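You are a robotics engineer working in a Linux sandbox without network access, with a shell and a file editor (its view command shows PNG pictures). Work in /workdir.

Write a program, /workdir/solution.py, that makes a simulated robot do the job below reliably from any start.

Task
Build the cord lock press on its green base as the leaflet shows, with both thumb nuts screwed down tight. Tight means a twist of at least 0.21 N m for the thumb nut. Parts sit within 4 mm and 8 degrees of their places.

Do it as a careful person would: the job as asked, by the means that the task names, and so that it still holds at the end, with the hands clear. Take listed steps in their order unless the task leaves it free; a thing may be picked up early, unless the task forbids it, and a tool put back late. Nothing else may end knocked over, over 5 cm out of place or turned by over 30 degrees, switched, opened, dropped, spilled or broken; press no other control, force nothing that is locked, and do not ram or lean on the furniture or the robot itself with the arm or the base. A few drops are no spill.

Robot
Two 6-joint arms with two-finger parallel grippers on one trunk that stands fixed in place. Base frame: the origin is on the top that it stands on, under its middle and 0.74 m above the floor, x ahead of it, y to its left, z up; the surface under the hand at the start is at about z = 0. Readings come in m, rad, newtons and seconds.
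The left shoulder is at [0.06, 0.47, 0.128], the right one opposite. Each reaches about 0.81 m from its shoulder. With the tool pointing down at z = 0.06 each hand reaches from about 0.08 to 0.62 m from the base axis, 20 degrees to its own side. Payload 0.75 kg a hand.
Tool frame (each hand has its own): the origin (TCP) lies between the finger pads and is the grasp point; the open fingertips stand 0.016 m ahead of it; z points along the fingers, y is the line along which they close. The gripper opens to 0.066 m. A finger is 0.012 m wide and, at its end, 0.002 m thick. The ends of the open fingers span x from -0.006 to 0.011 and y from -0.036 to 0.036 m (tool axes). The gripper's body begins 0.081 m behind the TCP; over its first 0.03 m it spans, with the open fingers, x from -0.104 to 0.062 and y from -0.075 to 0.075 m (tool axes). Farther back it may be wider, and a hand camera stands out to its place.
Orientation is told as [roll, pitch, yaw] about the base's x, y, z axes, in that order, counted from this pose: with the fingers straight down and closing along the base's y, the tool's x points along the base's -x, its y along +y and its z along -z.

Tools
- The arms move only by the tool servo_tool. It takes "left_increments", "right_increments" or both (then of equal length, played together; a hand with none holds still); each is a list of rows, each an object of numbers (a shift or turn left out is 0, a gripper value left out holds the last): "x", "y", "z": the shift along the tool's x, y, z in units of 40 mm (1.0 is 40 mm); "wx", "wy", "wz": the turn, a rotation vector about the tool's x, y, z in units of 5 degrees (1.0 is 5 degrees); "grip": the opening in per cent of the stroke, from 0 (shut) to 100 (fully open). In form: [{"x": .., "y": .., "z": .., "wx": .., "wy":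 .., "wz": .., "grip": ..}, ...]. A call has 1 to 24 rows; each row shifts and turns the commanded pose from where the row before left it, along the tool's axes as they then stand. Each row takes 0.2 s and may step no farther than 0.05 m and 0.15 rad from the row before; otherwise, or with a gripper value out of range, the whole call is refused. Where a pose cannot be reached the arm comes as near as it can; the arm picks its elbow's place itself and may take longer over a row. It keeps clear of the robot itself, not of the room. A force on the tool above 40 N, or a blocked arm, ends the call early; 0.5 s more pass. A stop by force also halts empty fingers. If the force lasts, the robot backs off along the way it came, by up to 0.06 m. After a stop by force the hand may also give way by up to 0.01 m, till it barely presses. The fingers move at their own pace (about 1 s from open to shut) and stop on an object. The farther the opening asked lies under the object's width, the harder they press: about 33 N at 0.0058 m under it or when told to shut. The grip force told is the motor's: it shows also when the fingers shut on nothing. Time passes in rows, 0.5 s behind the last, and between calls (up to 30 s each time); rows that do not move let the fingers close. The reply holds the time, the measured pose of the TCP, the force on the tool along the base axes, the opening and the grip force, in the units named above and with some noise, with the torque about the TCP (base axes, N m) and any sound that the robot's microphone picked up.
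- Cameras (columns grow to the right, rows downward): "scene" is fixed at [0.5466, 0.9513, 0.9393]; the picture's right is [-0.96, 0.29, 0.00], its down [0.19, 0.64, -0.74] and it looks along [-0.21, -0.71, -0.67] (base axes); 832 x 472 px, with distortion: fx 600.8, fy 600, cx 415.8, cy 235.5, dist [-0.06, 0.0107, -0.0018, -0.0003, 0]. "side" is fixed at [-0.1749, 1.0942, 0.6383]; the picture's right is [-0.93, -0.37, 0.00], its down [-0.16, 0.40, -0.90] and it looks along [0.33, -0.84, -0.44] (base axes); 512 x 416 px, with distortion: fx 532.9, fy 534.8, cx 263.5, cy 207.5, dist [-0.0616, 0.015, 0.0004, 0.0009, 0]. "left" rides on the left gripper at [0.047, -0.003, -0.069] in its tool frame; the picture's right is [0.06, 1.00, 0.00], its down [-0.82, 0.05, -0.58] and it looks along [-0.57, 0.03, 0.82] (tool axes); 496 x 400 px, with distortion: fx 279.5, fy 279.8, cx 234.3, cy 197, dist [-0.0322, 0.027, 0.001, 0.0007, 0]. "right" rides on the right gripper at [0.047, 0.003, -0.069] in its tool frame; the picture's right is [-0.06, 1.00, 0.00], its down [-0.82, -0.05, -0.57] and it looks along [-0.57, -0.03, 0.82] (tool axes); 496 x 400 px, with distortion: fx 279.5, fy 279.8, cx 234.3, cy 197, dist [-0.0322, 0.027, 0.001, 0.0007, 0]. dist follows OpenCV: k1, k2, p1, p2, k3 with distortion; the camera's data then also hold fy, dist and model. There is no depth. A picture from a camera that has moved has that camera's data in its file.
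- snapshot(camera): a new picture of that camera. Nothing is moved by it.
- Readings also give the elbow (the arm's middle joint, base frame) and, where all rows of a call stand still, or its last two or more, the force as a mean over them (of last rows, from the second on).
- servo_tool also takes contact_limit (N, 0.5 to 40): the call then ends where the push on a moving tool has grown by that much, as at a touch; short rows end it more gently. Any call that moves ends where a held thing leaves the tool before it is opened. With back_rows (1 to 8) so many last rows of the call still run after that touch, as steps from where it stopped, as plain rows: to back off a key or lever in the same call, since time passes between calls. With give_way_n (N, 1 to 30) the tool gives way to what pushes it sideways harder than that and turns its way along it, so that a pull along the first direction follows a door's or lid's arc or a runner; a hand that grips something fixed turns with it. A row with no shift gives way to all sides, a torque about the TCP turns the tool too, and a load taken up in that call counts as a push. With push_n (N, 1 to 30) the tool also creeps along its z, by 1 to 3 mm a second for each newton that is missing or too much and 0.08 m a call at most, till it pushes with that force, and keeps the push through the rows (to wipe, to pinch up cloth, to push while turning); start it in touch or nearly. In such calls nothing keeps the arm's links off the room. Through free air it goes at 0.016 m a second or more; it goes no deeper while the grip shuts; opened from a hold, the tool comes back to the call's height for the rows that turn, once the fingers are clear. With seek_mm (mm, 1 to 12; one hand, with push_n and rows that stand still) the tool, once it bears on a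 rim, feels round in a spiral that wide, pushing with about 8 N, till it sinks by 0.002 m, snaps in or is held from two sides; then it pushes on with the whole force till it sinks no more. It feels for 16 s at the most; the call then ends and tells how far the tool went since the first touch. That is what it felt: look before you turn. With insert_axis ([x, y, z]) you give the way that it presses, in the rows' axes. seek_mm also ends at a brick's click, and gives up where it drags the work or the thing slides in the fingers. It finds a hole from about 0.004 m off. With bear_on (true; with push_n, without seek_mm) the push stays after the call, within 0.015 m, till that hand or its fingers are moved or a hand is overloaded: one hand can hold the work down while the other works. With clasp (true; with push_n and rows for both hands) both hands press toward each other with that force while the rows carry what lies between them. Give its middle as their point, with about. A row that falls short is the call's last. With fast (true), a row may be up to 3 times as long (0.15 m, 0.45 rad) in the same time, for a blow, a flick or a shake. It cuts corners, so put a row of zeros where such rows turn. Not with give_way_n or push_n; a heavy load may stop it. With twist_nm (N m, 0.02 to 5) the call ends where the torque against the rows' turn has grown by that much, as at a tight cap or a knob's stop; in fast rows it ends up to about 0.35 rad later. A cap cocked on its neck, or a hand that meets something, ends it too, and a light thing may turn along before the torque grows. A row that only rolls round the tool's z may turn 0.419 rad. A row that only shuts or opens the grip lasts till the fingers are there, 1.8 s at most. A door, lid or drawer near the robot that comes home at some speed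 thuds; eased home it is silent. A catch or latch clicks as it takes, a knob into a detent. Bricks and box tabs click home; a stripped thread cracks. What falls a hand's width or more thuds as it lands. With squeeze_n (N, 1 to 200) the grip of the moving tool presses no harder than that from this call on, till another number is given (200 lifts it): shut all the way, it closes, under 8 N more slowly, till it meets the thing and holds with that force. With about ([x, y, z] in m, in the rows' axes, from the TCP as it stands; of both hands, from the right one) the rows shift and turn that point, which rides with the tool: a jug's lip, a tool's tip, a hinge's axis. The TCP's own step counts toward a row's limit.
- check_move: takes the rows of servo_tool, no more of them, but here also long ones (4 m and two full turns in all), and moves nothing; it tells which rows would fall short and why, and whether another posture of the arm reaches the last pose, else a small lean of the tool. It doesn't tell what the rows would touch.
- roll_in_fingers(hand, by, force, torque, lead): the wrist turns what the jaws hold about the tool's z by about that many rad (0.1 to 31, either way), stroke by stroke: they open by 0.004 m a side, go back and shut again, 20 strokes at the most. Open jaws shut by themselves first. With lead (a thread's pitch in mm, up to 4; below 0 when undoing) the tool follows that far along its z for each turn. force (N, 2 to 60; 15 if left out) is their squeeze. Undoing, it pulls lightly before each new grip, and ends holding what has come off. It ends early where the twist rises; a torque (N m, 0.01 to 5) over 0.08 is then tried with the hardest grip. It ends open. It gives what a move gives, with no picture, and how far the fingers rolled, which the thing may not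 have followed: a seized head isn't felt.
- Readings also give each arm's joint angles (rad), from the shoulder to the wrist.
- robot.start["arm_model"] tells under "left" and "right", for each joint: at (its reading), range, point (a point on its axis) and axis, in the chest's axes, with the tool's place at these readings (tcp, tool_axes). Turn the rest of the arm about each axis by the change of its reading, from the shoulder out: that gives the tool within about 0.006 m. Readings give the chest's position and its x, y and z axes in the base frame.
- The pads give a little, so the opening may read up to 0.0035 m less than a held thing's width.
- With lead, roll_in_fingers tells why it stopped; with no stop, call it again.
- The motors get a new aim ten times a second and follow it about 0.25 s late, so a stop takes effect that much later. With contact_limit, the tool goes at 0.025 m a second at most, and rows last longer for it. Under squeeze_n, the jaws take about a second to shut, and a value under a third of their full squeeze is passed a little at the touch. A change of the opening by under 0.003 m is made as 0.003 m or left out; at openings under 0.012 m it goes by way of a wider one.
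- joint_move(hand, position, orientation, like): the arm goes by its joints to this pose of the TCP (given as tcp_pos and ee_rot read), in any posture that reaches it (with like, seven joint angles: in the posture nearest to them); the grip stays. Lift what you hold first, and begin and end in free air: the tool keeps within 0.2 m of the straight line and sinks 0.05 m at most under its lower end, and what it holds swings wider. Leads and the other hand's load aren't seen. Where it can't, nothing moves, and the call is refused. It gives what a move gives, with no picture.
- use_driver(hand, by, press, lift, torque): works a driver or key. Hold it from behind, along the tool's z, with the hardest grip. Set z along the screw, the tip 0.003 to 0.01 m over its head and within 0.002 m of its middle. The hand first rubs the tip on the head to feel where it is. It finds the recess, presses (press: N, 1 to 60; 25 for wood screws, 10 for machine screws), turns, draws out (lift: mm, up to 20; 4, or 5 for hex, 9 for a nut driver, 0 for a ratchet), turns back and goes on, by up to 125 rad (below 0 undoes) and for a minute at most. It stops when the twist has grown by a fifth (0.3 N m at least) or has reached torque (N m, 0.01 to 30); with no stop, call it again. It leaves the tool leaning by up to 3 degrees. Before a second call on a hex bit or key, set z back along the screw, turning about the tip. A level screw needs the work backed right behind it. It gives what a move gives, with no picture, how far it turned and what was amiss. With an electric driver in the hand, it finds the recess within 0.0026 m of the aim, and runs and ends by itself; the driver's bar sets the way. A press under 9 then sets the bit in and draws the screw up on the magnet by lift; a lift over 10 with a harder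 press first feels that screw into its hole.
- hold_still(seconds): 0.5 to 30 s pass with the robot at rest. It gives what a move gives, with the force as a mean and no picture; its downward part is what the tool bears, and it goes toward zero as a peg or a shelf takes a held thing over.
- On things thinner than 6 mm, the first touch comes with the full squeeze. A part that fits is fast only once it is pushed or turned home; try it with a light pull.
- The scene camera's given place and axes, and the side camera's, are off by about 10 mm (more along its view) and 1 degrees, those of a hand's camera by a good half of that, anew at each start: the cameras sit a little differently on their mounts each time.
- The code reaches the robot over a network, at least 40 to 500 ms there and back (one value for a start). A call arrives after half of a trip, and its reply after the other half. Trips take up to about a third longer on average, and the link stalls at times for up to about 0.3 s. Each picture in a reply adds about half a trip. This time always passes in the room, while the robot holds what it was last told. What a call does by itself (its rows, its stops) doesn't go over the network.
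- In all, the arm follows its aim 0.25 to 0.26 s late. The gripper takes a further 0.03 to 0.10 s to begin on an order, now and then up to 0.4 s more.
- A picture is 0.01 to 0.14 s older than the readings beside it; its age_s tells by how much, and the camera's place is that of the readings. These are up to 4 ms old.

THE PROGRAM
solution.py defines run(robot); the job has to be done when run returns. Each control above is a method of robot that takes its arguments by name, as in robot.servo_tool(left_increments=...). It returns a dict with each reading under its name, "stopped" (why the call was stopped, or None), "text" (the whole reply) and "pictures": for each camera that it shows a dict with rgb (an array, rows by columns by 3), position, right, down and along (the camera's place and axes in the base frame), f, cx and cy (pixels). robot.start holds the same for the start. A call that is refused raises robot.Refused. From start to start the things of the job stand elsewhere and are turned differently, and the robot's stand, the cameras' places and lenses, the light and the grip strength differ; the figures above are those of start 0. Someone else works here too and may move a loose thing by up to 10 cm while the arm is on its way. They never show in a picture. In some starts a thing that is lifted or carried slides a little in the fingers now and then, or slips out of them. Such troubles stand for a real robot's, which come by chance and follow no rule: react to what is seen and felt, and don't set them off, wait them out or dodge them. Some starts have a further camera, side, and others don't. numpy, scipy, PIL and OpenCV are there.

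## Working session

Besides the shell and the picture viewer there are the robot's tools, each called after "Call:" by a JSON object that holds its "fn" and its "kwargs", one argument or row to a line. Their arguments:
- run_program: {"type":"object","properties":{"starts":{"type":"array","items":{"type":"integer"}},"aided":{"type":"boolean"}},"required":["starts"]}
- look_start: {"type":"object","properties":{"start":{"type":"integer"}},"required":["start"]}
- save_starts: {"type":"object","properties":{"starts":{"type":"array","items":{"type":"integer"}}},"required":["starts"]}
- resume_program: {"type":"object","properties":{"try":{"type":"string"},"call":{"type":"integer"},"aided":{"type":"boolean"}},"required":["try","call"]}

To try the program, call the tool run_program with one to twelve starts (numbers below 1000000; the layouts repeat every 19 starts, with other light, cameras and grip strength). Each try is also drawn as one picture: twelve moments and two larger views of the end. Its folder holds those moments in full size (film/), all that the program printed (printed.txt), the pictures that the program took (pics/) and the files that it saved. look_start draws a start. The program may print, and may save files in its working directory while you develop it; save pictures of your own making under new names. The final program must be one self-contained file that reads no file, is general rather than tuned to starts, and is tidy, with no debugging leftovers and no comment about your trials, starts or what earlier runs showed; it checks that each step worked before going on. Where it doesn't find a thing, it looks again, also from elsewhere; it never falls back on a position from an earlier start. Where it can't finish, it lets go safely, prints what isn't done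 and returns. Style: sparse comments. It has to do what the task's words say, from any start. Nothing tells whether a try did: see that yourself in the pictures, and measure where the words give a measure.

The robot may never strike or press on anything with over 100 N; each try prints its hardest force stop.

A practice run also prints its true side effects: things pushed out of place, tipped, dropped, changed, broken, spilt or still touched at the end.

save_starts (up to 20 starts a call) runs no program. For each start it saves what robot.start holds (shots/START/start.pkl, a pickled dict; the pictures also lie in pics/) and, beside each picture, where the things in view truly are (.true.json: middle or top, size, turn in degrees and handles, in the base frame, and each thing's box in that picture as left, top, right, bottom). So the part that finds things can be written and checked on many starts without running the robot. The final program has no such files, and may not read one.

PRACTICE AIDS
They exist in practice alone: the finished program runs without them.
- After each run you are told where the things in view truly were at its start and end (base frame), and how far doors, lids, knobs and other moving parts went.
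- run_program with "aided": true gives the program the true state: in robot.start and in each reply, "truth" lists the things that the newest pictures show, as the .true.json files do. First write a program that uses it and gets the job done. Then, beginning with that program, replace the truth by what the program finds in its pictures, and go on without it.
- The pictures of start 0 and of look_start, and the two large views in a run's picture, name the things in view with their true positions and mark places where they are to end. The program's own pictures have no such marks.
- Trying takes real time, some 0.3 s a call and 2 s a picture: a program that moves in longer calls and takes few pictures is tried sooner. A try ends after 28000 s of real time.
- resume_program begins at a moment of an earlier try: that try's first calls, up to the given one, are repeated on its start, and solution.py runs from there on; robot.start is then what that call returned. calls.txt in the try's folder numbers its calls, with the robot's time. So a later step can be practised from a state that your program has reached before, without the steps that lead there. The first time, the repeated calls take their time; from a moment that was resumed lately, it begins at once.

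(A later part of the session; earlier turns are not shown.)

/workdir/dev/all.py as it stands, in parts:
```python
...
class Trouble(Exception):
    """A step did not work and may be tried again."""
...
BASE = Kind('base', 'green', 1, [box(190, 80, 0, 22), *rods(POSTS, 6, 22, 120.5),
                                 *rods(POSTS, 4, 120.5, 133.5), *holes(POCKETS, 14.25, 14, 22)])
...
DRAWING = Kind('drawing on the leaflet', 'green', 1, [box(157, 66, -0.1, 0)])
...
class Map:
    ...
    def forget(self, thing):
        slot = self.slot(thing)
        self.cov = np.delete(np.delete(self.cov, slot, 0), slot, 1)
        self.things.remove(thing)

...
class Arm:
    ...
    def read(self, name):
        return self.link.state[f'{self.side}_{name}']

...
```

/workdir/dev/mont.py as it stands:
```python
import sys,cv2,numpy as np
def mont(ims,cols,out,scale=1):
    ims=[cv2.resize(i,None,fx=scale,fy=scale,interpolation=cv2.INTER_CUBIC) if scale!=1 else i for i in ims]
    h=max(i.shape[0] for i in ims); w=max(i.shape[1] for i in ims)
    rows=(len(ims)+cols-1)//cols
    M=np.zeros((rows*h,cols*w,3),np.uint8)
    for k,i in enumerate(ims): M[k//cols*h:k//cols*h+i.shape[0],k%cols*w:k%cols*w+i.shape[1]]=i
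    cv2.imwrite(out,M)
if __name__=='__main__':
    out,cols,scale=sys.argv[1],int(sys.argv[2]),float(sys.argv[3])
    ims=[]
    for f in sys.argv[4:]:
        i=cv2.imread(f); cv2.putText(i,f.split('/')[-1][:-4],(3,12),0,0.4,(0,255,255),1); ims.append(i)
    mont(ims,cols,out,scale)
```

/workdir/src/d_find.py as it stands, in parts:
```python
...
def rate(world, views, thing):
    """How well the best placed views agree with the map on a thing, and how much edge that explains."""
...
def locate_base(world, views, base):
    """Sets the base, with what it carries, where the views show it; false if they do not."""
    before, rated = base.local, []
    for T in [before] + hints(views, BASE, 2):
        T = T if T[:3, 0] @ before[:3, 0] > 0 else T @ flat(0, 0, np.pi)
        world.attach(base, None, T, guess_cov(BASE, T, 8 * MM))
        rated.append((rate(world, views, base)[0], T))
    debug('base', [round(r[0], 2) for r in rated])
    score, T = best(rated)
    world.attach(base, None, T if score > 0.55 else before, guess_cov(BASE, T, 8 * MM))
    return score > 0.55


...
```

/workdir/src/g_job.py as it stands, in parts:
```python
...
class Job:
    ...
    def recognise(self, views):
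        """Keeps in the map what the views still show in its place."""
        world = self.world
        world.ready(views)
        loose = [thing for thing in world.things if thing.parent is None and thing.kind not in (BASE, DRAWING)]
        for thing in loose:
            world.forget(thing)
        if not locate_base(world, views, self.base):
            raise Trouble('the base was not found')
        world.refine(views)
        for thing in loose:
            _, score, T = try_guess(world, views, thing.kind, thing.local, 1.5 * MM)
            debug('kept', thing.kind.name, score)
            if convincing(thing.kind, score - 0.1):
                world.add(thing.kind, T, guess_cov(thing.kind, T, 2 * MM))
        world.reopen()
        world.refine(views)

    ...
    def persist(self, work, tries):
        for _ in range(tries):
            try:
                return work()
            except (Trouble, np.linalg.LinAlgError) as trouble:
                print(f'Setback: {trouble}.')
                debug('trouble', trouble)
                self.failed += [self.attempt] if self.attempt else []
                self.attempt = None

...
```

```bash
cd /workdir; grep -h "\] base \[" runs/02[2-5]_*/log.txt | sed 's/np.float64//g' | awk '{print $1,$3,$4,$5}' | sort -t'(' -k2 | head -24 | tr '\n' ';'; echo; sed -n 1,205p src/c_map.py
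```

```text
[731] [(0.5), (0.44), (0.7)];[681] [(0.51), (0.45), (0.55)];[639] [(0.56), (0.32), (0.3)];[773] [(0.58), (0.51), (0.3)];[743] [(0.7), (0.92), (0.77)];[570] [(0.75), (0.78), (0.48)];[732] [(0.77), (0.77), (0.45)];[356] [(0.8), (0.78), (0.56)];[560] [(0.8), (0.8), (0.44)];[545] [(0.8), (0.84), (0.51)];[774] [(0.81), (0.82), (0.61)];[471] [(0.82), (0.78), (0.53)];[632] [(0.82), (0.81), (0.52)];[42] [(0.82), (0.82), (0.46)];[814] [(0.82), (0.83), (0.3)];[334] [(0.82), (0.84), (0.61)];[532] [(0.83), (0.82), (0.41)];[42] [(0.83), (0.83), (0.61)];[93] [(0.83), (0.84), (0.54)];[420] [(0.84), (0.85), (0.37)];[643] [(0.85), (0.84), (0.49)];[42] [(0.85), (0.85), (0.47)];[423] [(0.85), (0.86), (0.5)];[42] [(0.86), (0.86), (0.48)];
# ---------------------------------------------------------------- what is known of the room

def spread(*sigmas):
    return np.diag(np.square(sigmas))


def level_cov(kind, T, shift, rise=0.15 * MM):
    """Doubt about a thing that can only slide and turn on what it rests on, in its own frame."""
    turn = 0 if kind.round and rest_of(T) != LYING else shift / kind.size
    A = adjoint(inv(T) @ pose(middle_of(kind, T)))
    return A @ spread(shift, shift, rise, 1e-5, 1e-5, turn + 1e-5) @ A.T


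@dataclass(eq=False)
class Thing:
    """local is the pose on the parent: the table (None), another thing or a hand's camera."""
    kind: Kind
    local: np.ndarray
    parent: object = None


class Map:
    """A Kalman filter over the arms' errors and the poses of the things."""
    SLACK = spread(*np.repeat([0.6 * MM, 0.0017], 3))

    def __init__(self, mounts):
        self.cov = np.zeros((0, 0))
        self.things = []
        self.offsets = {side: np.zeros(6) for side in SIDES}
        self.mount = dict(mounts)
        self.slack = {side: np.zeros(6) for side in SIDES}
        self.last_joints = {side: np.zeros(6) for side in SIDES}
        self.offset_slot = {side: self.grow(self.offset_cov(side)) for side in SIDES}
        at_tips = adjoint(inv(self.mount['left']) @ up(10 * MM))
        mount_cov = at_tips @ spread(0.3 * MM, 0.3 * MM, 0.6 * MM, .01, .005, .004) @ at_tips.T
        self.mount_slot = {side: self.grow(mount_cov) for side in SIDES}
        self.slack_slot = {side: self.grow(self.SLACK) for side in SIDES}
        self.first_cov = self.cov.copy()

    @staticmethod
    def offset_cov(side):
        """Joint readings may be degrees off, yet leave the fingertips within millimetres."""
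        J = jacobian(side, inverse(side, tool_pose((0.3, -0.15 * SIDES[side], 0.2), 0)))[:3]
        return np.linalg.inv(np.linalg.inv(spread(.03, .02, .02, .07, .03, .05)) + J.T @ J / 0.008 ** 2)

    def grow(self, cov):
        n = len(self.cov)
        self.cov = np.pad(self.cov, (0, 6))
        self.cov[n:, n:] = cov
        return slice(n, n + 6)

    def slot(self, thing):
        start = len(self.cov) - 6 * (len(self.things) - self.things.index(thing))
        return slice(start, start + 6)

    def add(self, kind, T, cov):
        self.grow(cov)
        self.things.append(Thing(kind, T))
        return self.things[-1]

    def forget(self, thing):
        slot = self.slot(thing)
        self.cov = np.delete(np.delete(self.cov, slot, 0), slot, 1)
        self.things.remove(thing)

    def attach(self, thing, parent, local, cov):
        thing.parent, thing.local, slot = parent, local, self.slot(thing)
        self.cov[slot] = self.cov[:, slot] = 0
        self.cov[slot, slot] = cov

    def loosen(self, thing, cov):
        self.cov[self.slot(thing), self.slot(thing)] += cov

    def reopen(self):
        """Gives up the filter's certainty, so that a wrong fit can be undone."""
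        blocks = [self.cov[self.slot(thing), self.slot(thing)]
                  + (thing.parent is None) * level_cov(thing.kind, thing.local, 5 * MM) for thing in self.things]
        self.cov = block_diag(self.first_cov / 4, *blocks)

    def tool(self, side, joints):
        """The true tool pose at these joint readings."""
        return forward(side, joints + self.offsets[side]) @ step(self.slack[side])

    def joints(self, side, T):
        """The joint readings at which the tool is truly at T."""
        return inverse(side, T @ inv(step(self.slack[side]))) - self.offsets[side]

    def where(self, thing):
        if isinstance(thing.parent, Thing):
            return self.where(thing.parent) @ thing.local
        return thing.local

    def in_view(self, thing, view):
        return thing.local if thing.parent == view.side else inv(view.camera) @ self.where(thing)

    def aim(self, view):
        view.camera = self.tool(view.side, view.joints) @ self.mount[view.side]

    def fade(self, side, keep):
        slot = self.slack_slot[side]
        self.slack[side] = self.slack[side] * keep
        self.cov[slot] *= keep
        self.cov[:, slot] *= keep
        self.cov[slot, slot] += (1 - keep ** 2) * self.SLACK

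    def enter(self, view):
        """Begins work on a picture: the arm's small unmodelled error fades as its posture changes."""
        self.fade(view.side, 0.85 * np.exp(-norm(view.joints - self.last_joints[view.side]) / 0.6))
        self.last_joints[view.side] = view.joints
        view.block_fingers(self.mount[view.side])
        self.aim(view)

    def ready(self, views):
        """Sets up pictures from many postures for use side by side."""
        for side in SIDES:
            self.fade(side, 0.0)
        for view in views:
            view.block_fingers(self.mount[view.side])
            self.aim(view)

    def refine(self, views):
        """Measures all things in all views, the most telling first."""
        def merit(view):
            matches = [self.match(thing, view) for thing in self.things if not thing.kind.round]
            return sum(m.length * m.edge_score ** 2 * max(m.colour_score, 0) for m in matches if m)

        for view in sorted(views, key=merit, reverse=True):
            self.enter(view)
            for thing in sorted(self.things, key=lambda thing: -thing.kind.size):
                self.measure(thing, view)
        self.ready(views)

    def sensitivity(self, thing, view):
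        """How the errors of the filter's state move a thing in a view."""
        side = view.side
        H = np.zeros((6, len(self.cov)))
        H[:, self.slot(thing)] = np.eye(6)
        if thing.parent == side:
            return H
        if thing.parent is not None:
            H[:, self.slot(thing.parent)] = adjoint(inv(thing.local))
        by_camera = -adjoint(inv(self.in_view(thing, view)))
        by_tool = by_camera @ adjoint(inv(self.mount[side]))
        H[:, self.mount_slot[side]] = by_camera
        H[:, self.slack_slot[side]] = by_tool
        H[:, self.offset_slot[side]] = by_tool @ jacobian(side, view.joints + self.offsets[side])
        return H

    def blockers(self, thing, view):
        """The other things near the line of sight, with their poses in the view."""
        sight = unit(self.in_view(thing, view)[:3, 3])
        others = [(other.kind, self.in_view(other, view)) for other in self.things
                  if other is not thing and (other.parent not in SIDES or other.parent == view.side)]
        return [(kind, T) for kind, T in others
                if norm(np.cross(T[:3, 3], sight)) < kind.size + thing.kind.size]

    def match(self, thing, view):
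        H, T = self.sensitivity(thing, view), self.in_view(thing, view)
        return Fit(view, thing.kind, T, H @ self.cov @ H.T, self.blockers(thing, view)).run()

    def measure(self, thing, view, alone=False):
        """Refines the map, or the thing alone; True if it is seen, False if missing, None if hidden."""
        match = self.match(thing, view)
        if match is None:
            return None
        if match.edge_score < 0.45 or (match.colour_score < 0.3 and thing.parent not in SIDES):
            return False
        frozen = np.full(len(self.cov), float(alone))
        frozen[self.slot(thing)] = 0
        self.update(self.sensitivity(thing, view), match.change, match.information, frozen)
        if not alone:
            self.aim(view)
        return True

    def align(self, thing, views):
        """Searches widely for one arm's errors and a thing's pose, by all of that arm's views at once."""
        chosen = np.eye(len(self.cov))[np.r_[self.offset_slot[views[0].side], self.slot(thing)]]
        for trust in (0.0, 0.02, 1.0):
            self.ready(views)
            fits = [(Fit(view, thing.kind, self.in_view(thing, view), None), self.sensitivity(thing, view) @ chosen.T)
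                    for view in views]
            terms = [(fit.scorer(), H, share) for fit, H in fits
                     if (share := min(fit.contour(fit.T)[2].sum() / 700, 1)) > 0.2]
            if not terms:
                return
            change = narrow(chosen @ self.cov @ chosen.T,
                            lambda changes: sum(share * score(changes @ H.T) for score, H, share in terms), 6)
            sureness = np.linalg.inv(spread(*np.repeat([6 * MM, 0.04], 3)))
            self.update(chosen, change, trust * sum(share * H.T @ sureness @ H for _, H, share in terms))

    def update(self, H, change, information, frozen=np.zeros(1)):
        """Takes in a change of what H picks out of the state, and the information behind it."""
        PH, one = self.cov @ H.T, np.eye(len(H))
        prior = H @ PH
        change = (1 - frozen) * (PH @ np.linalg.solve(prior + 1e-14 * one, change))
        gain = PH @ np.linalg.solve(one + information @ prior, information) @ PH.T
        self.cov -= (1 - np.outer(frozen, frozen)) * (gain + gain.T) / 2
        for side in SIDES:
            self.offsets[side] = self.offsets[side] + change[self.offset_slot[side]]
            self.mount[side] = self.mount[side] @ step(change[self.mount_slot[side]])
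            self.slack[side] = self.slack[side] + change[self.slack_slot[side]]
        for thing in self.things:
            thing.local = thing.local @ step(change[self.slot(thing)])
```

```bash
cd /workdir; python dev/mont.py /tmp/m.png 2 0.75 runs/025_start69/ov/0583.jpg runs/025_start69/ov/0587.jpg; ls runs/025_start61/pics | sed -n '1,3p'; ls runs/025_start61/pics | wc -l
```

```text
000_left.json
000_left.png
000_right.json
478
```

View /tmp/m.png

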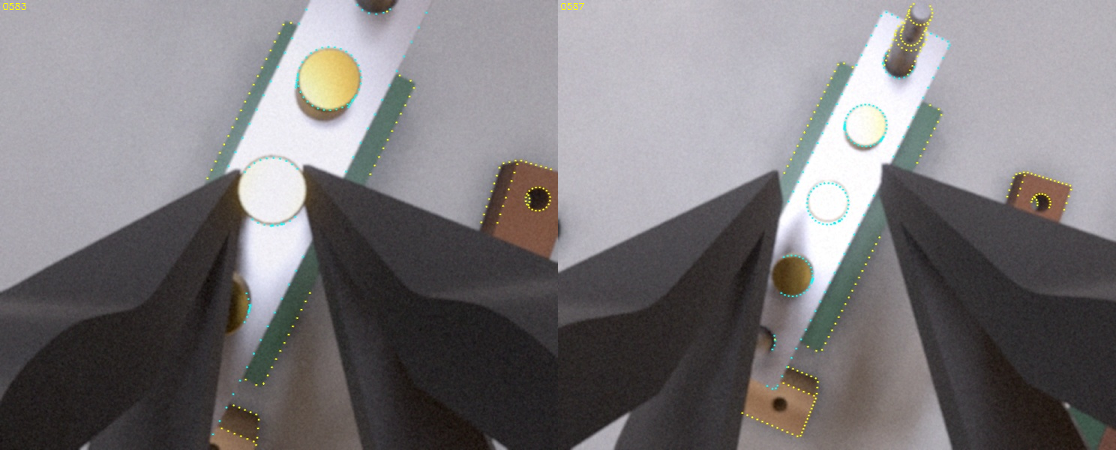

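```bash
cd /workdir; cat src/e_arm.py src/f_room.py
```

```text
# ---------------------------------------------------------------- moving an arm

SAG = np.array([0, 0.016, 0.010, 0, 0, 0])
FRICTION = np.array([3.5, 9, 8, 2, 3, 4]) * 1e-3
MOST_LAG = np.array([25, 35, 35, 25, 25, 25]) * 1e-3
FREE_LAG = np.array([12, 22, 20, 12, 14, 18]) * 1e-3
FULL_OPENING = 0.066


class Stopped(Trouble):
    """The robot ended a move early; its motors then aim at where it is."""


class Link:
    """The robot, with its latest readings."""

    def __init__(self, robot):
        self.robot, self.state = robot, robot.start

    def call(self, control, **arguments):
        try:
            reply = getattr(self.robot, control)(**arguments)
        except self.robot.Refused as refusal:
            raise Trouble(f'the robot refused: {refusal}') from refusal
        if 'clock' in reply:
            self.state = reply
        return reply


class Arm:
    """Moves in joint readings: command is the motors' aim, strain how they lean on their friction."""

    def __init__(self, link, side):
        self.link, self.side = link, side
        self.command = self.joints - SAG
        self.strain = np.zeros(6)
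        self.wrist_drags = []

    def read(self, name):
        return self.link.state[f'{self.side}_{name}']

    @property
    def joints(self):
        """The joint readings, steadied by the reading of the tool's pose."""
        q = np.delete(self.read('joint angles'), 2)
        axes = Rotation.from_euler('xyz', self.read('ee_rot')).as_matrix() @ DOWN
        miss = gap(forward(self.side, q), pose(self.read('tcp_pos'), axes))
        J = jacobian(self.side, q)
        weighted = J.T * np.repeat([0.3 * MM, 0.001], 3) ** -2.0
        return q + np.linalg.solve(weighted @ J + np.eye(6) / 0.0005 ** 2, weighted @ miss)

    @property
    def opening(self):
        return self.read('width')

    def picture(self):
        reply = self.link.call('snapshot', camera=self.side)
        return View(self.side, reply['pictures'][self.side], self.joints, self.opening)

    def row(self, start, end):
        change = gap(forward(self.side, start), forward(self.side, end))
        values = np.r_[change[:3] / 0.04, change[3:] / (5 * DEG)].round(9).tolist()
        return dict(zip(('x', 'y', 'z', 'wx', 'wy', 'wz'), values))

    def play(self, commands, opening=None, **options):
        """One row for each command."""
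        for start in range(0, len(commands), 24):
            aims = np.array([self.command, *commands[start:start + 24]])
            rows = [self.row(a, b) for a, b in zip(aims, aims[1:])]
            if opening is not None:
                rows[0]['grip'] = float(np.clip(100 * opening / FULL_OPENING, 0, 100))
            reply = self.link.call('servo_tool', **{f'{self.side}_increments': rows}, **options)
            if reply['stopped']:
                self.command, self.strain = self.joints, np.zeros(6)
                raise Stopped(f"the {self.side} arm {reply['stopped']}")
            self.command = aims[-1]
            for change in np.diff(aims, axis=0):
                self.strain = np.clip(self.strain + change / FRICTION, -1, 1)

    def eased(self, path, pace=1.0):
        """Commands along a path of joint readings that start and end gently."""
        corners = np.array([self.command] + [q - SAG for q in path])
        dense = np.vstack([np.linspace(a, b, 8, endpoint=False) for a, b in zip(corners, corners[1:])]
                          + [corners[-1]])
        poses = [forward(self.side, q) for q in dense]
        gaps = np.array([gap(a, b) for a, b in zip(poses, poses[1:])])
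        way = np.r_[0, np.cumsum(np.maximum(norm(gaps[:, :3]) / 0.04, norm(gaps[:, 3:]) / 0.13) + 1e-6)]
        rows = int(way[-1] / pace) + 3
        speeds = np.minimum(np.minimum(np.arange(rows) + 1, rows - np.arange(rows)), 3)
        marks = np.cumsum(speeds) / speeds.sum() * way[-1]
        return list(np.stack([np.interp(marks, way, c) for c in dense.T], 1))

    def move(self, path, opening=None, pace=1.0):
        self.play(self.eased(path, pace), opening)
        level = self.joints - SAG
        self.command = np.clip(self.command, level - FREE_LAG, level + FREE_LAG)

    def nudge(self, goal):
        """A short move that allows for friction; the light wrist makes up for the heavy joints."""
        q = self.joints
        change = goal - q
        left_over = change[:3] * (np.abs(change[:3]) < (0.0012, 0.003, 0.005))
        J = np.kron(np.eye(2), forward(self.side, q)[:3, :3]) @ jacobian(self.side, q)
        level = J[[0, 1, 5]]
        change += np.r_[-left_over, np.linalg.solve(level[:, 3:], level[:, :3] @ left_over)]
        change[3:] *= np.abs(change[3:]) > 0.0012
        start = self.command + FRICTION * (np.sign(change) - self.strain) * (change != 0)
        rows = int(max(norm(J[:3] @ change) / (5 * MM), norm(J[3:] @ change) / 0.03)) + 1
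        end = start + change
        end = np.clip(end, goal - SAG - MOST_LAG, goal - SAG + MOST_LAG)
        self.play(list(np.linspace(start, end, rows + 1)[1:]))

    def miss(self, goal):
        """How far the tool is from a goal: sideways, upward and turned."""
        here, there = forward(self.side, self.joints), forward(self.side, goal)
        off = here[:3, 3] - there[:3, 3]
        return norm(off[:2]), off[2], norm(gap(here, there)[3:])

    def trim(self, goal, sideways=0.5 * MM, upward=2.2 * MM):
        """Nudges until the tool is near enough, asking less the longer it takes."""
        for leeway in np.linspace(1, 3, 17):
            if max(np.abs(self.miss(goal)) / (sideways, upward, 0.012)) < leeway:
                break
            self.nudge(goal)
        debug('trim', round(8 * leeway - 8), *self.miss(goal))

    @property
    def lag(self):
        return self.command - self.joints

    def relax(self, lag):
        """Takes the strain of nudging out of the heavy joints, which would else creep on."""
        self.play([np.r_[(self.joints + lag)[:3], self.command[3:]]])

    def grip(self, opening):
        self.play([self.command], opening)

    def roll(self, angle, rate=0.4, **options):
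        """Turns the last joint alone, to an angle counted clockwise."""
        end = np.r_[self.command[:5], SIDES[self.side] * angle]
        rows = int(abs(end[5] - self.command[5]) / rate) + 1
        self.play(list(np.linspace(self.command, end, rows + 1)[1:]), **options)

    @property
    def rolled(self):
        return SIDES[self.side] * self.command[5]

    @property
    def push(self):
        return self.read('contact_force')[2]

    @property
    def twist(self):
        """The torque against a clockwise turn, the wrist's friction included."""
        return -np.dot(self.read('ft_torque'), forward(self.side, self.joints)[:3, 2])

    @property
    def net_twist(self):
        return self.twist - max(np.median(self.wrist_drags), 0.08)


# ---------------------------------------------------------------- keeping clear

def lattice(xs, ys, zs):
    axes = [np.linspace(a, b, int(np.ceil((b - a) / 12)) + 1) for a, b in (xs, ys)]
    return MM * np.stack(np.meshgrid(*axes, zs), -1).reshape(-1, 3)


FINGER = np.vstack([lattice((low, high), (0, thick), [z]) for z, low, high, thick in (
    (16.5, -4, 8, 3), (8, -5, 10, 6), (0, -6, 11, 9), (-10, -8, 13, 13), (-20, -10, 16, 16),
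    (-32, -12, 19, 21), (-46, -20, 28, 24), (-60, -20, 31, 36))])
HAND = np.vstack([
    lattice((-27, 27), (-75, 75), [-81]), lattice((-27, -27), (-75, 75), [-95, -108]),
    lattice((27, 27), (-75, 75), [-95, -108]), lattice((47, 63), (-8, 8), [-70, -88]),
    lattice((27, 47), (-6, 6), [-81]), lattice((25, 25), (-25, 25), [-130, -155, -180]),
    *(lattice((x, x), (-26, 26), [0.23 * x - 74]) for x in range(-35, -110, -8)),
    lattice((-110, -110), (-22, 22), [-125, -145])])


def hand_points(opening):
    finger = FINGER + (0, opening / 2, 0)
    return np.vstack([finger, finger * (1, -1, 1), HAND])


def thing_points(kind):
    return outline(kind.solids, np.array([1.0, 0, 0]))[0][::3]


class Obstacles:
    """Upright rounded blocks (x, y, yaw, half length, half width, rounding, top)."""

    def __init__(self, things, world, clutter):
        blocks = [(0, 0, 0, 0, 0, 0.052, 0.045), (-0.008, 0, 0, 0, 0, 0.032, 1.0)]
        for side in SIDES:
            x, y, _ = shoulder(side)
            blocks += [(x, y, 0, 0, 0, 0.105, 0.03), (x, y, 0, 0, 0, 0.07, 0.4), (0, 2.2 * y, 0, 2, 0.49, 0, 1)]
        blocks += [(x, y, 0, 0, 0, 5 * MM, 0.04) for x, y in clutter]
        for thing in things:
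            blocks += self.of_thing(thing.kind, world.where(thing))
        self.blocks = np.array(blocks)

    @staticmethod
    def of_thing(kind, T):
        if kind is DRAWING:
            foot = T @ inv(DRAWING_POSE)
            return [(*apply(foot, (-0.35, (z - 0.056) * 0.51 + 0.1, 0))[:2], heading(foot), 0.47, 0.1, 0, z)
                    for z in np.arange(0.02, 0.29, 0.02)]
        blocks = []
        for s in kind.solids:
            ends = apply(T, [(s.x, 0, s.low), (s.x, 0, s.high)])
            axis = ends[1] - ends[0]
            if s.form == 'box':
                blocks.append((*ends[1, :2], heading(T), s.rx, s.ry, 0, ends[:, 2].max()))
            else:
                top = ends[:, 2].max() + s.rx * norm(unit(axis)[:2])
                blocks.append((*ends.mean(0)[:2], np.arctan2(axis[1], axis[0]), norm(axis[:2]) / 2, 0, s.rx, top))
        return blocks

    def clearance(self, points, most=0.03):
        middle = points[:, :2].mean(0)
        b = self.blocks
        b = b[(norm(b[:, :2] - middle) - b[:, 3:6].sum(1) < norm(points[:, :2] - middle).max() + most)
              & (b[:, 6] > points[:, 2].min() - most)]
        if not len(b):
            return most
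        x, y, yaw, half_length, half_width, rounding, top = b.T
        points = points[points[:, 2] < top.max() + most]
        dx, dy = points[:, :1] - x, points[:, 1:2] - y
        along = np.abs(dx * np.cos(yaw) + dy * np.sin(yaw)) - half_length
        across = np.abs(dy * np.cos(yaw) - dx * np.sin(yaw)) - half_width
        beside = np.hypot(np.maximum(along, 0), np.maximum(across, 0)) - rounding
        beside += np.minimum(np.maximum(along, across), 0)
        above = points[:, 2:] - top
        distance = np.where((beside > 0) & (above > 0), np.hypot(beside, above), np.maximum(beside, above))
        return min(distance.min(), most)


def raised(side, T, height, swing):
    """Joint angles for a pose lifted to a height, as much nearer or farther as the arm needs."""
    outward = unit((T[:3, 3] - shoulder(side)) * (1, 1, 0))
    axes = rot(*(swing * np.cross(outward, (0, 0, 1)))) @ T[:3, :3]
    for inward in sorted(np.arange(-0.15, 0.2, 0.01), key=abs):
        q = inverse(side, pose((*(T[:2, 3] - inward * outward[:2]), max(height, T[2, 3])), axes))
        if q[2] > JOINT_LOW[2] and elbow_room(q) > 0:
            break
    return np.clip(q, JOINT_LOW, JOINT_HIGH)


def route(side, start, goal, points, obstacles):
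    """Joint angles to pass through: the lowest way that keeps a safe distance, else the nearest to it."""
    def room(q):
        placed = apply(forward(side, q), points)
        return min(obstacles.clearance(placed), placed[:, 2].min())

    A, B = forward(side, start), forward(side, goal)
    ends = [(A, room(start)), (B, room(goal))]
    paths = [[start, goal]] + [[start, raised(side, A, height, swing), raised(side, B, height, swing), goal]
                               for height in (0.11, 0.16, 0.2, 0.24) for swing in (0, 0.3)]
    chosen, least = None, np.inf
    for path in paths:
        short = 0.0
        for a, b in zip(path, path[1:]):
            for q in np.linspace(a, b, int(np.abs(b - a).max() / 0.04) + 2)[1:]:
                place = forward(side, q)[:3, 3]
                wanted = min(0.025, *(c - 2 * MM + 0.2 * norm(place - T[:3, 3]) for T, c in ends))
                short = max(short, wanted - room(q))
                if short >= least:
                    break
        if short < least:
            chosen, least = path[1:], short
        if short <= 0:
            break
    debug('route', side, len(chosen), least)
    return chosen
```

```bash
cd /workdir; cat src/b_vision.py
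```

```text
# ---------------------------------------------------------------- the things

@dataclass(frozen=True)
class Solid:
    form: str
    x: float
    rx: float
    ry: float
    low: float
    high: float


def box(length, width, low, high):
    return Solid('box', 0.0, length * MM / 2, width * MM / 2, low * MM, high * MM)


def rods(places, radius, low, high, form='rod'):
    return [Solid(form, x * MM, radius * MM, radius * MM, low * MM, high * MM) for x in places]


def holes(places, radius, low, high):
    return rods(places, radius, low, high, 'hole')


@dataclass(frozen=True, eq=False)
class Kind:
    """The first solid of a shape is the body that has the colour and is gripped."""
    name: str
    colour: str
    count: int
    shape: list

    @property
    def body(self):
        return self.shape[0]

    @property
    def round(self):
        return self.body.form == 'rod'

    @property
    def solids(self):
        return [s for s in self.shape if s.form != 'hole']

    @property
    def height(self):
        return max(s.high for s in self.shape)

    @property
    def size(self):
        return np.hypot(self.body.rx, self.height)


POSTS, POCKETS = (-72, 72), (-36, 0, 36)
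BASE = Kind('base', 'green', 1, [box(190, 80, 0, 22), *rods(POSTS, 6, 22, 120.5),
                                 *rods(POSTS, 4, 120.5, 133.5), *holes(POCKETS, 14.25, 14, 22)])
NEST = Kind('nest', '', 3, [*rods([0], 12.9, 0, 26), *holes([0], 9.6, 3, 26)])
COLLAR = Kind('collar', 'black', 2, [*rods([0], 12, 0, 20), *holes([0], 6.8, 0, 20)])
SPRING = Kind('spring', 'red', 2, rods([0], 10.8, 0, 44))
PLATE = Kind('plate', '', 1, [box(180, 34, 1, 10.8), *holes(POSTS, 7.25, 1, 10.8),
                              *holes(POCKETS, 6.1, 1, 10.8)])
PUNCH = Kind('punch', 'brass', 3, [*rods([0], 8.9, 28, 38), *rods([0], 4.45, 0, 28)])
BAR = Kind('bar', 'brown', 1, [box(180, 34, 0, 14), *holes(POSTS, 6.65, 0, 14)])
NUT = Kind('nut', 'brass', 2, [*rods([0], 13.6, 3.8, 14), *rods([0], 7.9, 0, 3.8), *holes([0], 4.4, 0, 14)])
HOLDER = Kind('holder', 'tan', 1, [box(140, 32, 0, 24)])
DRAWING = Kind('drawing on the leaflet', 'green', 1, [box(157, 66, -0.1, 0)])
DRAWING_POSE = pose((0, 0, 54 * MM), rot(61 * DEG, 0, 0))
PARTS = (BAR, PLATE, SPRING, NEST, COLLAR, PUNCH, NUT)
REVERSIBLE = (COLLAR, SPRING)
UPRIGHT, LYING, INVERTED = range(3)


def resting(kind, rest):
    """The pose of a part that rests on the table in one of the three ways."""
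    if rest == UPRIGHT:
        return np.eye(4)
    lean = np.pi if rest == INVERTED else (81 if kind is PUNCH else 90) * DEG
    lowest = min(z * np.cos(lean) - s.rx * np.sin(lean) for s in kind.solids for z in (s.low, s.high))
    return pose((-kind.height / 2 * np.sin(lean), 0, -lowest), rot(0, lean, 0))


def rest_of(T):
    return int(T[2, 2] < 0.7) + int(T[2, 2] < -0.7)


def middle_of(kind, T):
    return apply(T, (0, 0, kind.height / 2))


def outline(shape, eye):
    """Points along the edges of a shape, with the piece of edge that each stands for."""
    points, pieces = [], []

    def line(a, b, n):
        a, b = np.array(a), np.array(b)
        points.append(a + (b - a) * (np.arange(n)[:, None] + 0.5) / n)
        pieces.append(np.tile((b - a) / n, (n, 1)))

    for s in shape:
        if s.form == 'box':
            corners = [(s.rx, s.ry), (-s.rx, s.ry), (-s.rx, -s.ry), (s.rx, -s.ry)]
            for i, (a, b) in enumerate(zip(corners, corners[1:] + corners[:1])):
                line((*a, s.low), (*a, s.high), 3)
                for z in (s.low, s.high):
                    line((*a, z), (*b, z), 12 if i % 2 else 36)
            continue
        n = 32 if s.rx > 8 * MM else 20
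        angle = (np.arange(n) + 0.5) * 2 * np.pi / n
        cos, sin = s.rx * np.cos(angle), s.rx * np.sin(angle)
        for z in (s.low, s.high):
            points.append(np.c_[s.x + cos, sin, np.full(n, z)])
            pieces.append(np.c_[-sin, cos, np.zeros(n)] * 2 * np.pi / n)
        if s.form == 'rod':
            dx, dy = eye[0] - s.x, eye[1]
            half = np.arccos(s.rx / max(np.hypot(dx, dy), 1.01 * s.rx))
            for a in np.arctan2(dy, dx) + np.array([-half, half]):
                rim = (s.x + s.rx * np.cos(a), s.rx * np.sin(a))
                line((*rim, s.low), (*rim, s.high), int(4 + (s.high - s.low) / (5 * MM)))
    return np.vstack(points), np.vstack(pieces)


def hidden(shape, eye, points, skin=0.2 * MM):
    """Which points the shape, thinner by skin, hides from the eye."""
    ray = eye - points
    ray = np.where(np.abs(ray) < 1e-9, 1e-9, ray)

    def slab(axis, low, high):
        a, b = (low - points[:, axis]) / ray[:, axis], (high - points[:, axis]) / ray[:, axis]
        return np.minimum(a, b), np.maximum(a, b)

    def tube(x, radius):
        o, d = points[:, :2] - (x, 0), ray[:, :2]
        a, b = (d * d).sum(1), (o * d).sum(1)
        square = b * b - a * ((o * o).sum(1) - radius ** 2)
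        root = np.sqrt(np.maximum(square, 0))
        return np.where(square > 0, (-b - root) / a, 9), np.where(square > 0, (root - b) / a, -9)

    def span(s, by):
        if s.form == 'box':
            parts = [slab(0, by - s.rx, s.rx - by), slab(1, by - s.ry, s.ry - by)]
        else:
            parts = [tube(s.x, s.rx - by)]
        enter, leave = zip(*parts, slab(2, s.low + by, s.high - by))
        return np.maximum(np.max(enter, 0), 0), np.minimum(np.min(leave, 0), 1)

    bores = [span(s, -abs(skin)) for s in shape if s.form == 'hole']
    result = np.zeros(len(points), bool)
    for s in shape:
        if s.form != 'hole':
            enter, leave = span(s, skin)
            hit = leave > enter
            for a, b in bores:
                hit &= (a > enter) | (b < leave)
            result |= hit
    return result


# ---------------------------------------------------------------- pictures

FINGER_HULLS = MM * np.array([
    [(-6, 0, 17), (6, 0, 17), (6, 3, 17), (26, 0, -47), (24, 22, -45), (-12, 0, -30),
     (-12, 20, -50), (20, 0, -60)],
    [(x, y, z) for x, z in ((24, -45), (31, -54), (20, -62), (-5, -55)) for y in (0, 45)]])


def nominal_mount(side):
    s = SIDES[side]
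    return pose((0.047, 0.0028 * s, -0.0688), square_up(
        [(-0.06 * s, 0.9982, 0), (-0.8168, -0.049 * s, -0.5748), (-0.5738, -0.0344 * s, 0.8183)]))


def sample(image, uv):
    grid = uv.astype(np.float32).reshape(len(uv), -1, 2)
    values = cv2.remap(image, grid[..., 0], grid[..., 1], cv2.INTER_LINEAR,
                       borderMode=cv2.BORDER_REPLICATE)
    return values.reshape(uv.shape[:-1] + image.shape[2:])


def blur(image, sigma):
    return cv2.GaussianBlur(image.astype(np.float32), (0, 0), sigma)


def disc(diameter):
    return cv2.getStructuringElement(cv2.MORPH_ELLIPSE, (int(diameter) | 1,) * 2)


class View:
    """A hand camera's picture and what can be read from it."""

    def __init__(self, side, picture, joints, opening):
        self.side, self.joints, self.opening, self.rgb = side, joints, opening, picture['rgb']
        self.size = np.array(self.rgb.shape[1::-1])
        self.focal = np.array([picture['f'], picture.get('fy', picture['f'])])
        self.centre = np.array([picture['cx'], picture['cy']])
        self.dist = picture.get('dist', np.zeros(5))
        self.camera = forward(side, joints) @ nominal_mount(side)
        self.free = np.ones(self.rgb.shape[:2], np.float32)

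    def pixels(self, points):
        xy = np.clip(points[..., :2] / np.maximum(points[..., 2:], 1e-4), -1.6, 1.6)
        x, y, r = xy[..., 0], xy[..., 1], (xy ** 2).sum(-1)
        k1, k2, p1, p2, k3 = self.dist
        g = 1 + r * (k1 + r * (k2 + r * k3))
        bent = np.stack([x * g + 2 * p1 * x * y + p2 * (r + 2 * x * x),
                         y * g + 2 * p2 * x * y + p1 * (r + 2 * y * y)], -1)
        return bent * self.focal + self.centre

    def motion(self, T, points):
        """Pixels of points that ride on pose T, and how a small change of T moves them."""
        seen = apply(T, points)
        uv = self.pixels(seen)
        shift = np.stack([self.pixels(seen + 1e-5 * axis) - uv for axis in T[:3, :3].T], -1) / 1e-5
        return uv, np.concatenate([shift, np.cross(points[:, None], shift)], -1)

    def block_fingers(self, mount):
        self.free[:] = 1
        for sign in (-1, 1):
            for hull in FINGER_HULLS:
                p = apply(inv(mount), (hull + (0, self.opening / 2, 0)) * (1, sign, 1))
                uv = p[:, :2] / np.maximum(p[:, 2:], 3 * MM) * self.focal + self.centre
                cv2.fillConvexPoly(self.free, cv2.convexHull(uv.astype(np.int32)), 0)
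        self.free[[0, -1]] = self.free[:, [0, -1]] = 0
        self.free = cv2.erode(self.free, np.ones((5, 5), np.uint8))

    @cached_property
    def layers(self):
        """Lightness and colour masks, from log ratios to the table's grey."""
        log = np.log(blur(self.rgb, 0.8) + 4)
        tones = np.stack([log[..., 0] - log[..., 1], log[..., 1] - log[..., 2], log.mean(2)])
        grey = (np.abs(tones[0] - 0.05) < 0.2) & (np.abs(tones[1] - 0.03) < 0.2) & (tones[2] > 4.1)
        red, yellow, light = tones - np.median(tones[:, grey] if grey.any() else tones[:, 0], 1)[:, None, None]
        masks = {
            'green': (red < -0.15) & (yellow > 0.05),
            'red': (red > 0.5) & (yellow < 0.25),
            'brass': (yellow > 0.42 - 0.5 * np.clip(light, 0, 0.4)) & (red > -0.12) & (red < 0.35 + 0.35 * yellow),
            'brown': (red > 0.25) & (red < 0.7) & (yellow > 0.1) & (yellow < 0.5),
            'tan': (red > 0.1) & (red < 0.4) & (yellow > 0.2) & (yellow < 0.6),
            'black': (light < -0.8) & (np.abs(red) < 0.3) & (np.abs(yellow) < 0.3),
            'not table': (light < -0.7) | (np.abs(red) > 0.2) | (np.abs(yellow) > 0.2)}
        return light.astype(np.float16), {name: np.packbits(mask) for name, mask in masks.items()}

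    @property
    def light(self):
        return self.layers[0].astype(np.float32)

    @lru_cache(12)
    def mask(self, colour):
        return blur(np.unpackbits(self.layers[1][colour], count=self.free.size).reshape(self.free.shape), 0.8)

    @lru_cache(7)
    def linear(self):
        return cv2.LUT(self.rgb, np.linspace(0, 1, 256, dtype=np.float32) ** 2.2)

    @lru_cache(7)
    def edges(self):
        """The products of the picture's gradients: uu, uv and vv."""
        smooth = np.log(blur(self.rgb, 1.0) + 30)
        du, dv = (cv2.Sobel(smooth, cv2.CV_32F, *order, scale=1 / 8) for order in ((1, 0), (0, 1)))
        tensor = blur(np.stack([(du * du).sum(2), (du * dv).sum(2), (dv * dv).sum(2)], -1), 0.7)
        return tensor / (tensor[..., :1] + tensor[..., 2:] + 0.035 ** 2)


def search(image, uv, normals, reach):
    """Offset along each normal to the likeliest edge, and its strength in grey levels."""
    along = np.arange(-reach - 1.5, reach + 1.6, 0.5)
    across = normals[:, None, ::-1] * (-1, 1) * np.array([-1.2, 0, 1.2])[:, None]
    profile = sample(image, uv[:, None, None] + along[:, None, None] * normals[:, None, None]
                     + across[:, None]).mean(2)
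    slope = norm(profile[:, 3:-1] + profile[:, 4:] - profile[:, 1:-3] - profile[:, :-4])
    slope *= 39 / (profile.mean((1, 2))[:, None] + 1e-3) ** 0.55
    along, middle = along[3:-3], slope[:, 1:-1]
    peaks = (middle >= slope[:, :-2]) & (middle > slope[:, 2:])
    merit = peaks * np.sqrt(middle) * np.exp(-(along / reach) ** 2)
    rows, best = np.arange(len(uv)), merit.argmax(1)
    a, b, c = (slope[rows, best + i] for i in range(3))
    offset = along[best] + np.clip(0.25 * (a - c) / np.minimum(a - 2 * b + c, -1e-6), -0.5, 0.5)
    return offset, b * peaks.any(1)


def narrow(cov, score, rounds=4):
    """The change that scores best: draws from a prior, then again and again around the best draws."""
    n = len(cov)
    root = np.linalg.cholesky(cov + 1e-12 * np.eye(n))
    mean, scatter = np.zeros(n), np.eye(n)
    noise = np.vstack([mean, np.random.default_rng(0).normal(size=(1500, n))])
    for _ in range(rounds):
        draws = mean + noise @ scatter.T
        top = draws[np.argsort(0.012 * (draws ** 2).sum(1) - score(draws @ root.T))[:5 * n]]
        mean, apart = top[:3].mean(0), top - top[0]
        scatter = np.linalg.cholesky(0.6 * apart.T @ apart / len(top) + 1e-4 * np.eye(n))
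    return root @ top[0]


@dataclass
class Match:
    """A correction to a pose, what the picture tells about it, and how well things agree."""
    change: np.ndarray
    information: np.ndarray
    edge_score: float
    colour_score: float
    length: float

    @property
    def score(self):
        return self.edge_score * min(1, 0.5 + self.colour_score)

    @property
    def support(self):
        return self.length * (3 * self.edge_score - 2)


class Fit:
    """Fits a kind's model to one view, from pose T in the camera frame with covariance cov."""

    def __init__(self, view, kind, T, cov, blockers=()):
        self.view, self.kind, self.T, self.cov, self.blockers = view, kind, T, cov, blockers

    def clear(self, T, points):
        seen = apply(T, points)
        ok = (seen[:, 2] > 0.02) & (sample(self.view.free, self.view.pixels(seen)) > 0.9)
        for kind, B in self.blockers:
            back = inv(B)
            ok &= ~hidden(kind.shape, back[:3, 3], apply(back, seen), -0.5 * MM)
        return ok

    def contour(self, T):
        """Visible edge points with their normals in the picture and the pixels they span."""
        eye = inv(T)[:3, 3]
        points, pieces = outline(self.kind.shape, eye)
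        if self.kind is SPRING:
            side = unit(np.cross(pieces, points - eye)) * MM
            a, b = (hidden(self.kind.shape, eye, eye + 3 * (points + s - eye), 0) for s in (side, -side))
            ok = a != b
        else:
            ok = ~hidden(self.kind.shape, eye, points)
        ok &= self.clear(T, points)
        points, pieces = points[ok], pieces[ok]
        run = (self.view.pixels(apply(T, points + 0.01 * pieces)) - self.view.pixels(apply(T, points))) * 100
        return points, unit(run)[:, ::-1] * (-1, 1), norm(run)

    def halo(self, T):
        """Points within and around the body's silhouette, weighted to tell its colour from the rest."""
        body = self.kind.body
        points = outline([body], inv(T)[:3, 3])[0]
        uv = self.view.pixels(apply(T, points)).astype(np.float32)
        loop = cv2.convexHull(uv, returnPoints=False)[:, 0]
        loop = np.r_[loop, loop[0]]
        way = np.r_[0, np.cumsum(norm(np.diff(uv[loop], axis=0)))]
        rim = np.stack([np.interp(np.linspace(0, way[-1], 32, endpoint=False), way, c)
                        for c in points[loop].T], 1)
        middle = np.array([0, 0, (body.low + body.high) / 2])
        scales = np.repeat([0.6, 0.87, 1.15, 1.45], len(rim))
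        points = middle + scales[:, None] * (np.tile(rim, (4, 1)) - middle)
        ok = self.clear(T, points)
        inside, outside = ok & (scales < 1), ok & (scales > 1)
        weights = inside / max(inside.sum(), 8) - outside / max(outside.sum(), 8)
        return points[ok], weights[ok]

    def colours(self, T):
        """The colour's mask; for a spring, with the gaps between its coils filled."""
        mask = self.view.mask(self.kind.colour)
        if self.kind is not SPRING:
            return mask
        size = np.clip(9 * MM * self.view.focal[0] / max(T[2, 3], 0.05), 3, 31)
        return blur(cv2.morphologyEx((mask > 0.35).astype(np.uint8), cv2.MORPH_CLOSE, disc(size)), 1.0)

    def scorer(self):
        """A function that rates many changes of the pose at once, by edges and colour."""
        view = self.view
        points, normals, spans = self.contour(self.T)
        thin = slice(None, None, len(points) // 90 + 1)
        nu, nv = normals[thin].T
        edge_weights = np.c_[nu * nu, 2 * nu * nv, nv * nv] * (spans[thin] / spans[thin].sum())[:, None]
        terms = [] if self.kind is SPRING else [(view.edges(), points[thin], edge_weights)]
        if self.kind.colour:
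            halo, halo_weights = self.halo(self.T)
            terms.append((self.colours(self.T)[..., None] - 0.5, halo, halo_weights[:, None]))
        terms = [(image * view.free[..., None], *view.motion(self.T, points), weights)
                 for image, points, weights in terms if len(points)]

        def score(changes):
            return sum(np.tensordot(sample(image, uv + np.tensordot(changes, moves, (1, 2))), weights)
                       for image, uv, moves, weights in terms)

        return score

    def run(self):
        view, change = self.view, np.zeros(6)
        points, normals, spans = self.contour(self.T)
        if len(points) < 8 or spans.sum() < 20:
            return None
        moves = view.motion(self.T, points)[1]
        if np.einsum('nij,jk,nik->n', moves, self.cov, moves).mean() > 1.3 ** 2:
            change = narrow(self.cov, self.scorer())
        mask = self.colours(self.T) if self.kind.colour else None
        image = mask[..., None] if self.kind is SPRING else view.linear()
        for reach in (3.5, 2.5, 2.0):
            T = self.T @ step(change)
            points, normals, spans = self.contour(T)
            if len(points) < 8:
                return None
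            uv, moves = view.motion(T, points)
            offsets, strength = search(image, uv, normals, reach)
            slopes = np.einsum('ni,nij->nj', normals, moves)
            shares = np.minimum(spans / 5, 1)
            trust = shares * np.clip(strength / 8 - 0.25, 0, 1) * min(1, 50 / shares.sum())
            sigma = (0.3 if self.kind is not SPRING else 0.6) * reach
            wanted = offsets + slopes @ change
            for _ in range(3):
                misses = wanted - slopes @ change
                weighted = slopes.T * trust / (sigma ** 2 + misses ** 2)
                information = weighted @ slopes
                change = self.cov @ np.linalg.solve(np.eye(6) + information @ self.cov, weighted @ wanted)
        agrees = (np.abs(wanted - slopes @ change) < 1.7 * sigma) & (strength > 3.5)
        colour_score = 1.0
        if self.kind.colour:
            halo, halo_weights = self.halo(T)
            colour_score -= halo_weights[halo_weights > 0].sum()
            if len(halo):
                colour_score += sample(mask, view.pixels(apply(T, halo))) @ halo_weights
        return Match(change, information, agrees @ spans / spans.sum(), colour_score, spans.sum())


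def finger_lines(opening):
    """Points and directions along the fingers' edges, in the tool frame."""
    lines = MM * np.array([[(-3.2, 0, 14.5), (-10.6, 0, -29.5)], [(-1.8, 0, 16.5), (2.6, 0, 16.5)],
                           [(8.3, 1.4, 14.5), (17.4, 19.6, -29.5)]]) + (0, opening / 2 + 0.7 * MM, 0)
    points, runs = [], []
    for sign in (-1, 1):
        for (a, b), n in zip(lines * (1, sign, 1), (24, 6, 24)):
            points.append(a + (b - a) * np.linspace(0, 1, n)[:, None])
            runs.append(np.tile(unit(b - a), (n, 1)))
    return np.vstack(points), np.vstack(runs)


def finger_corners(views):
    """The fingers' foremost corners: what stays dark in most pictures taken wide open."""
    light = np.percentile([view.light for view in views], 65, axis=0)
    dark = cv2.morphologyEx((light < -0.5).astype(np.uint8), cv2.MORPH_OPEN, np.ones((3, 3), np.uint8))
    _, labels, stats, _ = cv2.connectedComponentsWithStats(dark)
    uv = np.argwhere((dark > 0) & (stats[labels, cv2.CC_STAT_AREA] > 3000))[:, ::-1]
    halves = [uv[sign * (uv[:, 0] - views[0].centre[0]) > 0] for sign in (-1, 1)]
    return np.array([half[np.argmin(sign * half[:, 0] + 1.5 * half[:, 1])]
                     for sign, half in zip((-1, 1), halves)])


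def fit_fingers(views, mount):
    """The camera's place on its hand, from where its pictures show the fingers."""
    prior = np.diag(np.array([4 * MM, 4 * MM, 8 * MM, 0.008, 0.008, 0.008]) ** -2.0)
    wide = [view for view in views if view.opening > 0.06]
    corners, change = finger_corners(wide), np.zeros(6)
    tips = np.array([(7 * MM, sign * (wide[0].opening / 2 + MM), 16.5 * MM) for sign in (-1, 1)])
    for _ in range(4):
        T = inv(mount @ step(change))
        uv, moves = wide[0].motion(T, tips)
        slopes = -moves.reshape(4, 6) @ adjoint(inv(T))
        change = np.linalg.solve(prior + slopes.T @ slopes, slopes.T @ ((corners - uv).ravel() + slopes @ change))
    for reach in (12, 8, 5, 3, 2, 2):
        slopes, wanted = [], []
        T = inv(mount @ step(change))
        for view in views:
            points, runs = finger_lines(view.opening)
            uv, moves = view.motion(T, points)
            normals = unit(view.pixels(apply(T, points + runs * 1e-4)) - uv)[:, ::-1] * (-1, 1)
            offsets, strength = search(view.linear(), uv, normals, reach)
            ok = (strength > 12) & (uv > 5).all(1) & (uv < view.size - 5).all(1)
            slopes.append(-np.einsum('ni,nij->nj', normals, moves)[ok] @ adjoint(inv(T)))
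            wanted.append(offsets[ok] + slopes[-1] @ change)
        slopes, wanted = np.vstack(slopes), np.concatenate(wanted)
        for _ in range(4):
            weighted = slopes.T * 0.1 / ((reach / 4) ** 2 + (wanted - slopes @ change) ** 2)
            change = np.linalg.solve(prior + weighted @ slopes, weighted @ wanted)
    debug('fingers', len(wanted), np.percentile(np.abs(wanted - slopes @ change), [50, 90]))
    return mount @ step(change)
```

```bash
cd /workdir; cp -r src dev/src_v5; python - <<'E'
import re
def sub(f,a,b):
    s=open(f).read(); assert s.count(a)==1,(f,a); open(f,'w').write(s.replace(a,b))
sub('src/d_find.py',"        rated.append((rate(world, views, base)[0], T))","        rated.append((rate(world, views, base)[0] + 0.1 * (T is before), T))")
sub('src/g_job.py',"""        loose = [thing for thing in world.things if thing.parent is None and thing.kind not in (BASE, DRAWING)]
        for thing in loose:
            world.forget(thing)
        if not locate_base(world, views, self.base):
            raise Trouble('the base was not found')
""","""        found = locate_base(world, views, self.base)
        loose = [thing for thing in world.things if thing.parent is None and thing.kind not in (BASE, DRAWING)]
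        for thing in loose:
            world.forget(thing)
        if not found:
            raise Trouble('the base was not found')
""")
sub('src/g_job.py',"except (Trouble, np.linalg.LinAlgError) as trouble:","except (Trouble, ValueError, IndexError, cv2.error) as trouble:")
E
sed -n '/^def locate_base/,/^def footprint/p' src/d_find.py; cat dev/e32.py | head -50
```

```text
def locate_base(world, views, base):
    """Sets the base, with what it carries, where the views show it; false if they do not."""
    before, rated = base.local, []
    for T in [before] + hints(views, BASE, 2):
        T = T if T[:3, 0] @ before[:3, 0] > 0 else T @ flat(0, 0, np.pi)
        world.attach(base, None, T, guess_cov(BASE, T, 8 * MM))
        rated.append((rate(world, views, base)[0] + 0.1 * (T is before), T))
    debug('base', [round(r[0], 2) for r in rated])
    score, T = best(rated)
    world.attach(base, None, T if score > 0.55 else before, guess_cov(BASE, T, 8 * MM))
    return score > 0.55


def footprint(kind, T):
from ck import *
for r,want in zip(sys.argv[1::2],sys.argv[2::2]):
    n=sorted(int(os.path.basename(f)[:-4]) for f in glob.glob(f'/workdir/runs/{r}/ck/*.pkl'))[-1]
    job=job_at(r,n); V,_=load_views(f'/workdir/runs/{r}/rec.pkl'); V=[v for v in V if v.n>n]; t0=time.time()
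    truth={(t['name'],*t['centre']):t for v in V for t in v.truth or [] if t['name'] in NAMES}
    job.tour=lambda: (setattr(job,'tours',2),V)[1]; job.close_ups=lambda *a:[]; DBG.clear(); job.empty_seats=lambda:[s for s in job.seats if s.kind.name==want]; job.survey()
    print('==',r,'%.0fs'%(time.time()-t0),'lacking',[k.name for k in PARTS if lacking(job.world,k)])
    for d in DBG:
        if d[0]=='found' and d[2]>.45:
            k,sc,T=d[1:4]; c=middle_of(k,T); tr=min((t for t in truth.values() if NAMES[t["name"]] is k),key=lambda t:norm(t["centre"]-c),default=dict(centre=0*c))
            print('  ',k.name,round(sc,2),c*1e3,'rest',rest_of(T),'err',(c-tr['centre'])*1e3,'tilt',round(np.arccos(T[2,2])/DEG),tr.get('tilt'))
    for th in job.world.things:
        if th.kind in PARTS and middle_of(th.kind,th.local)[2]>.026:
            print('   pick',th.kind.name,round(max(job.best_pick(s,th.kind,th.local,h,job.obstacles(th))[0] for s in SIDES for h in holds(th.kind,rest_of(th.local))),2))
```

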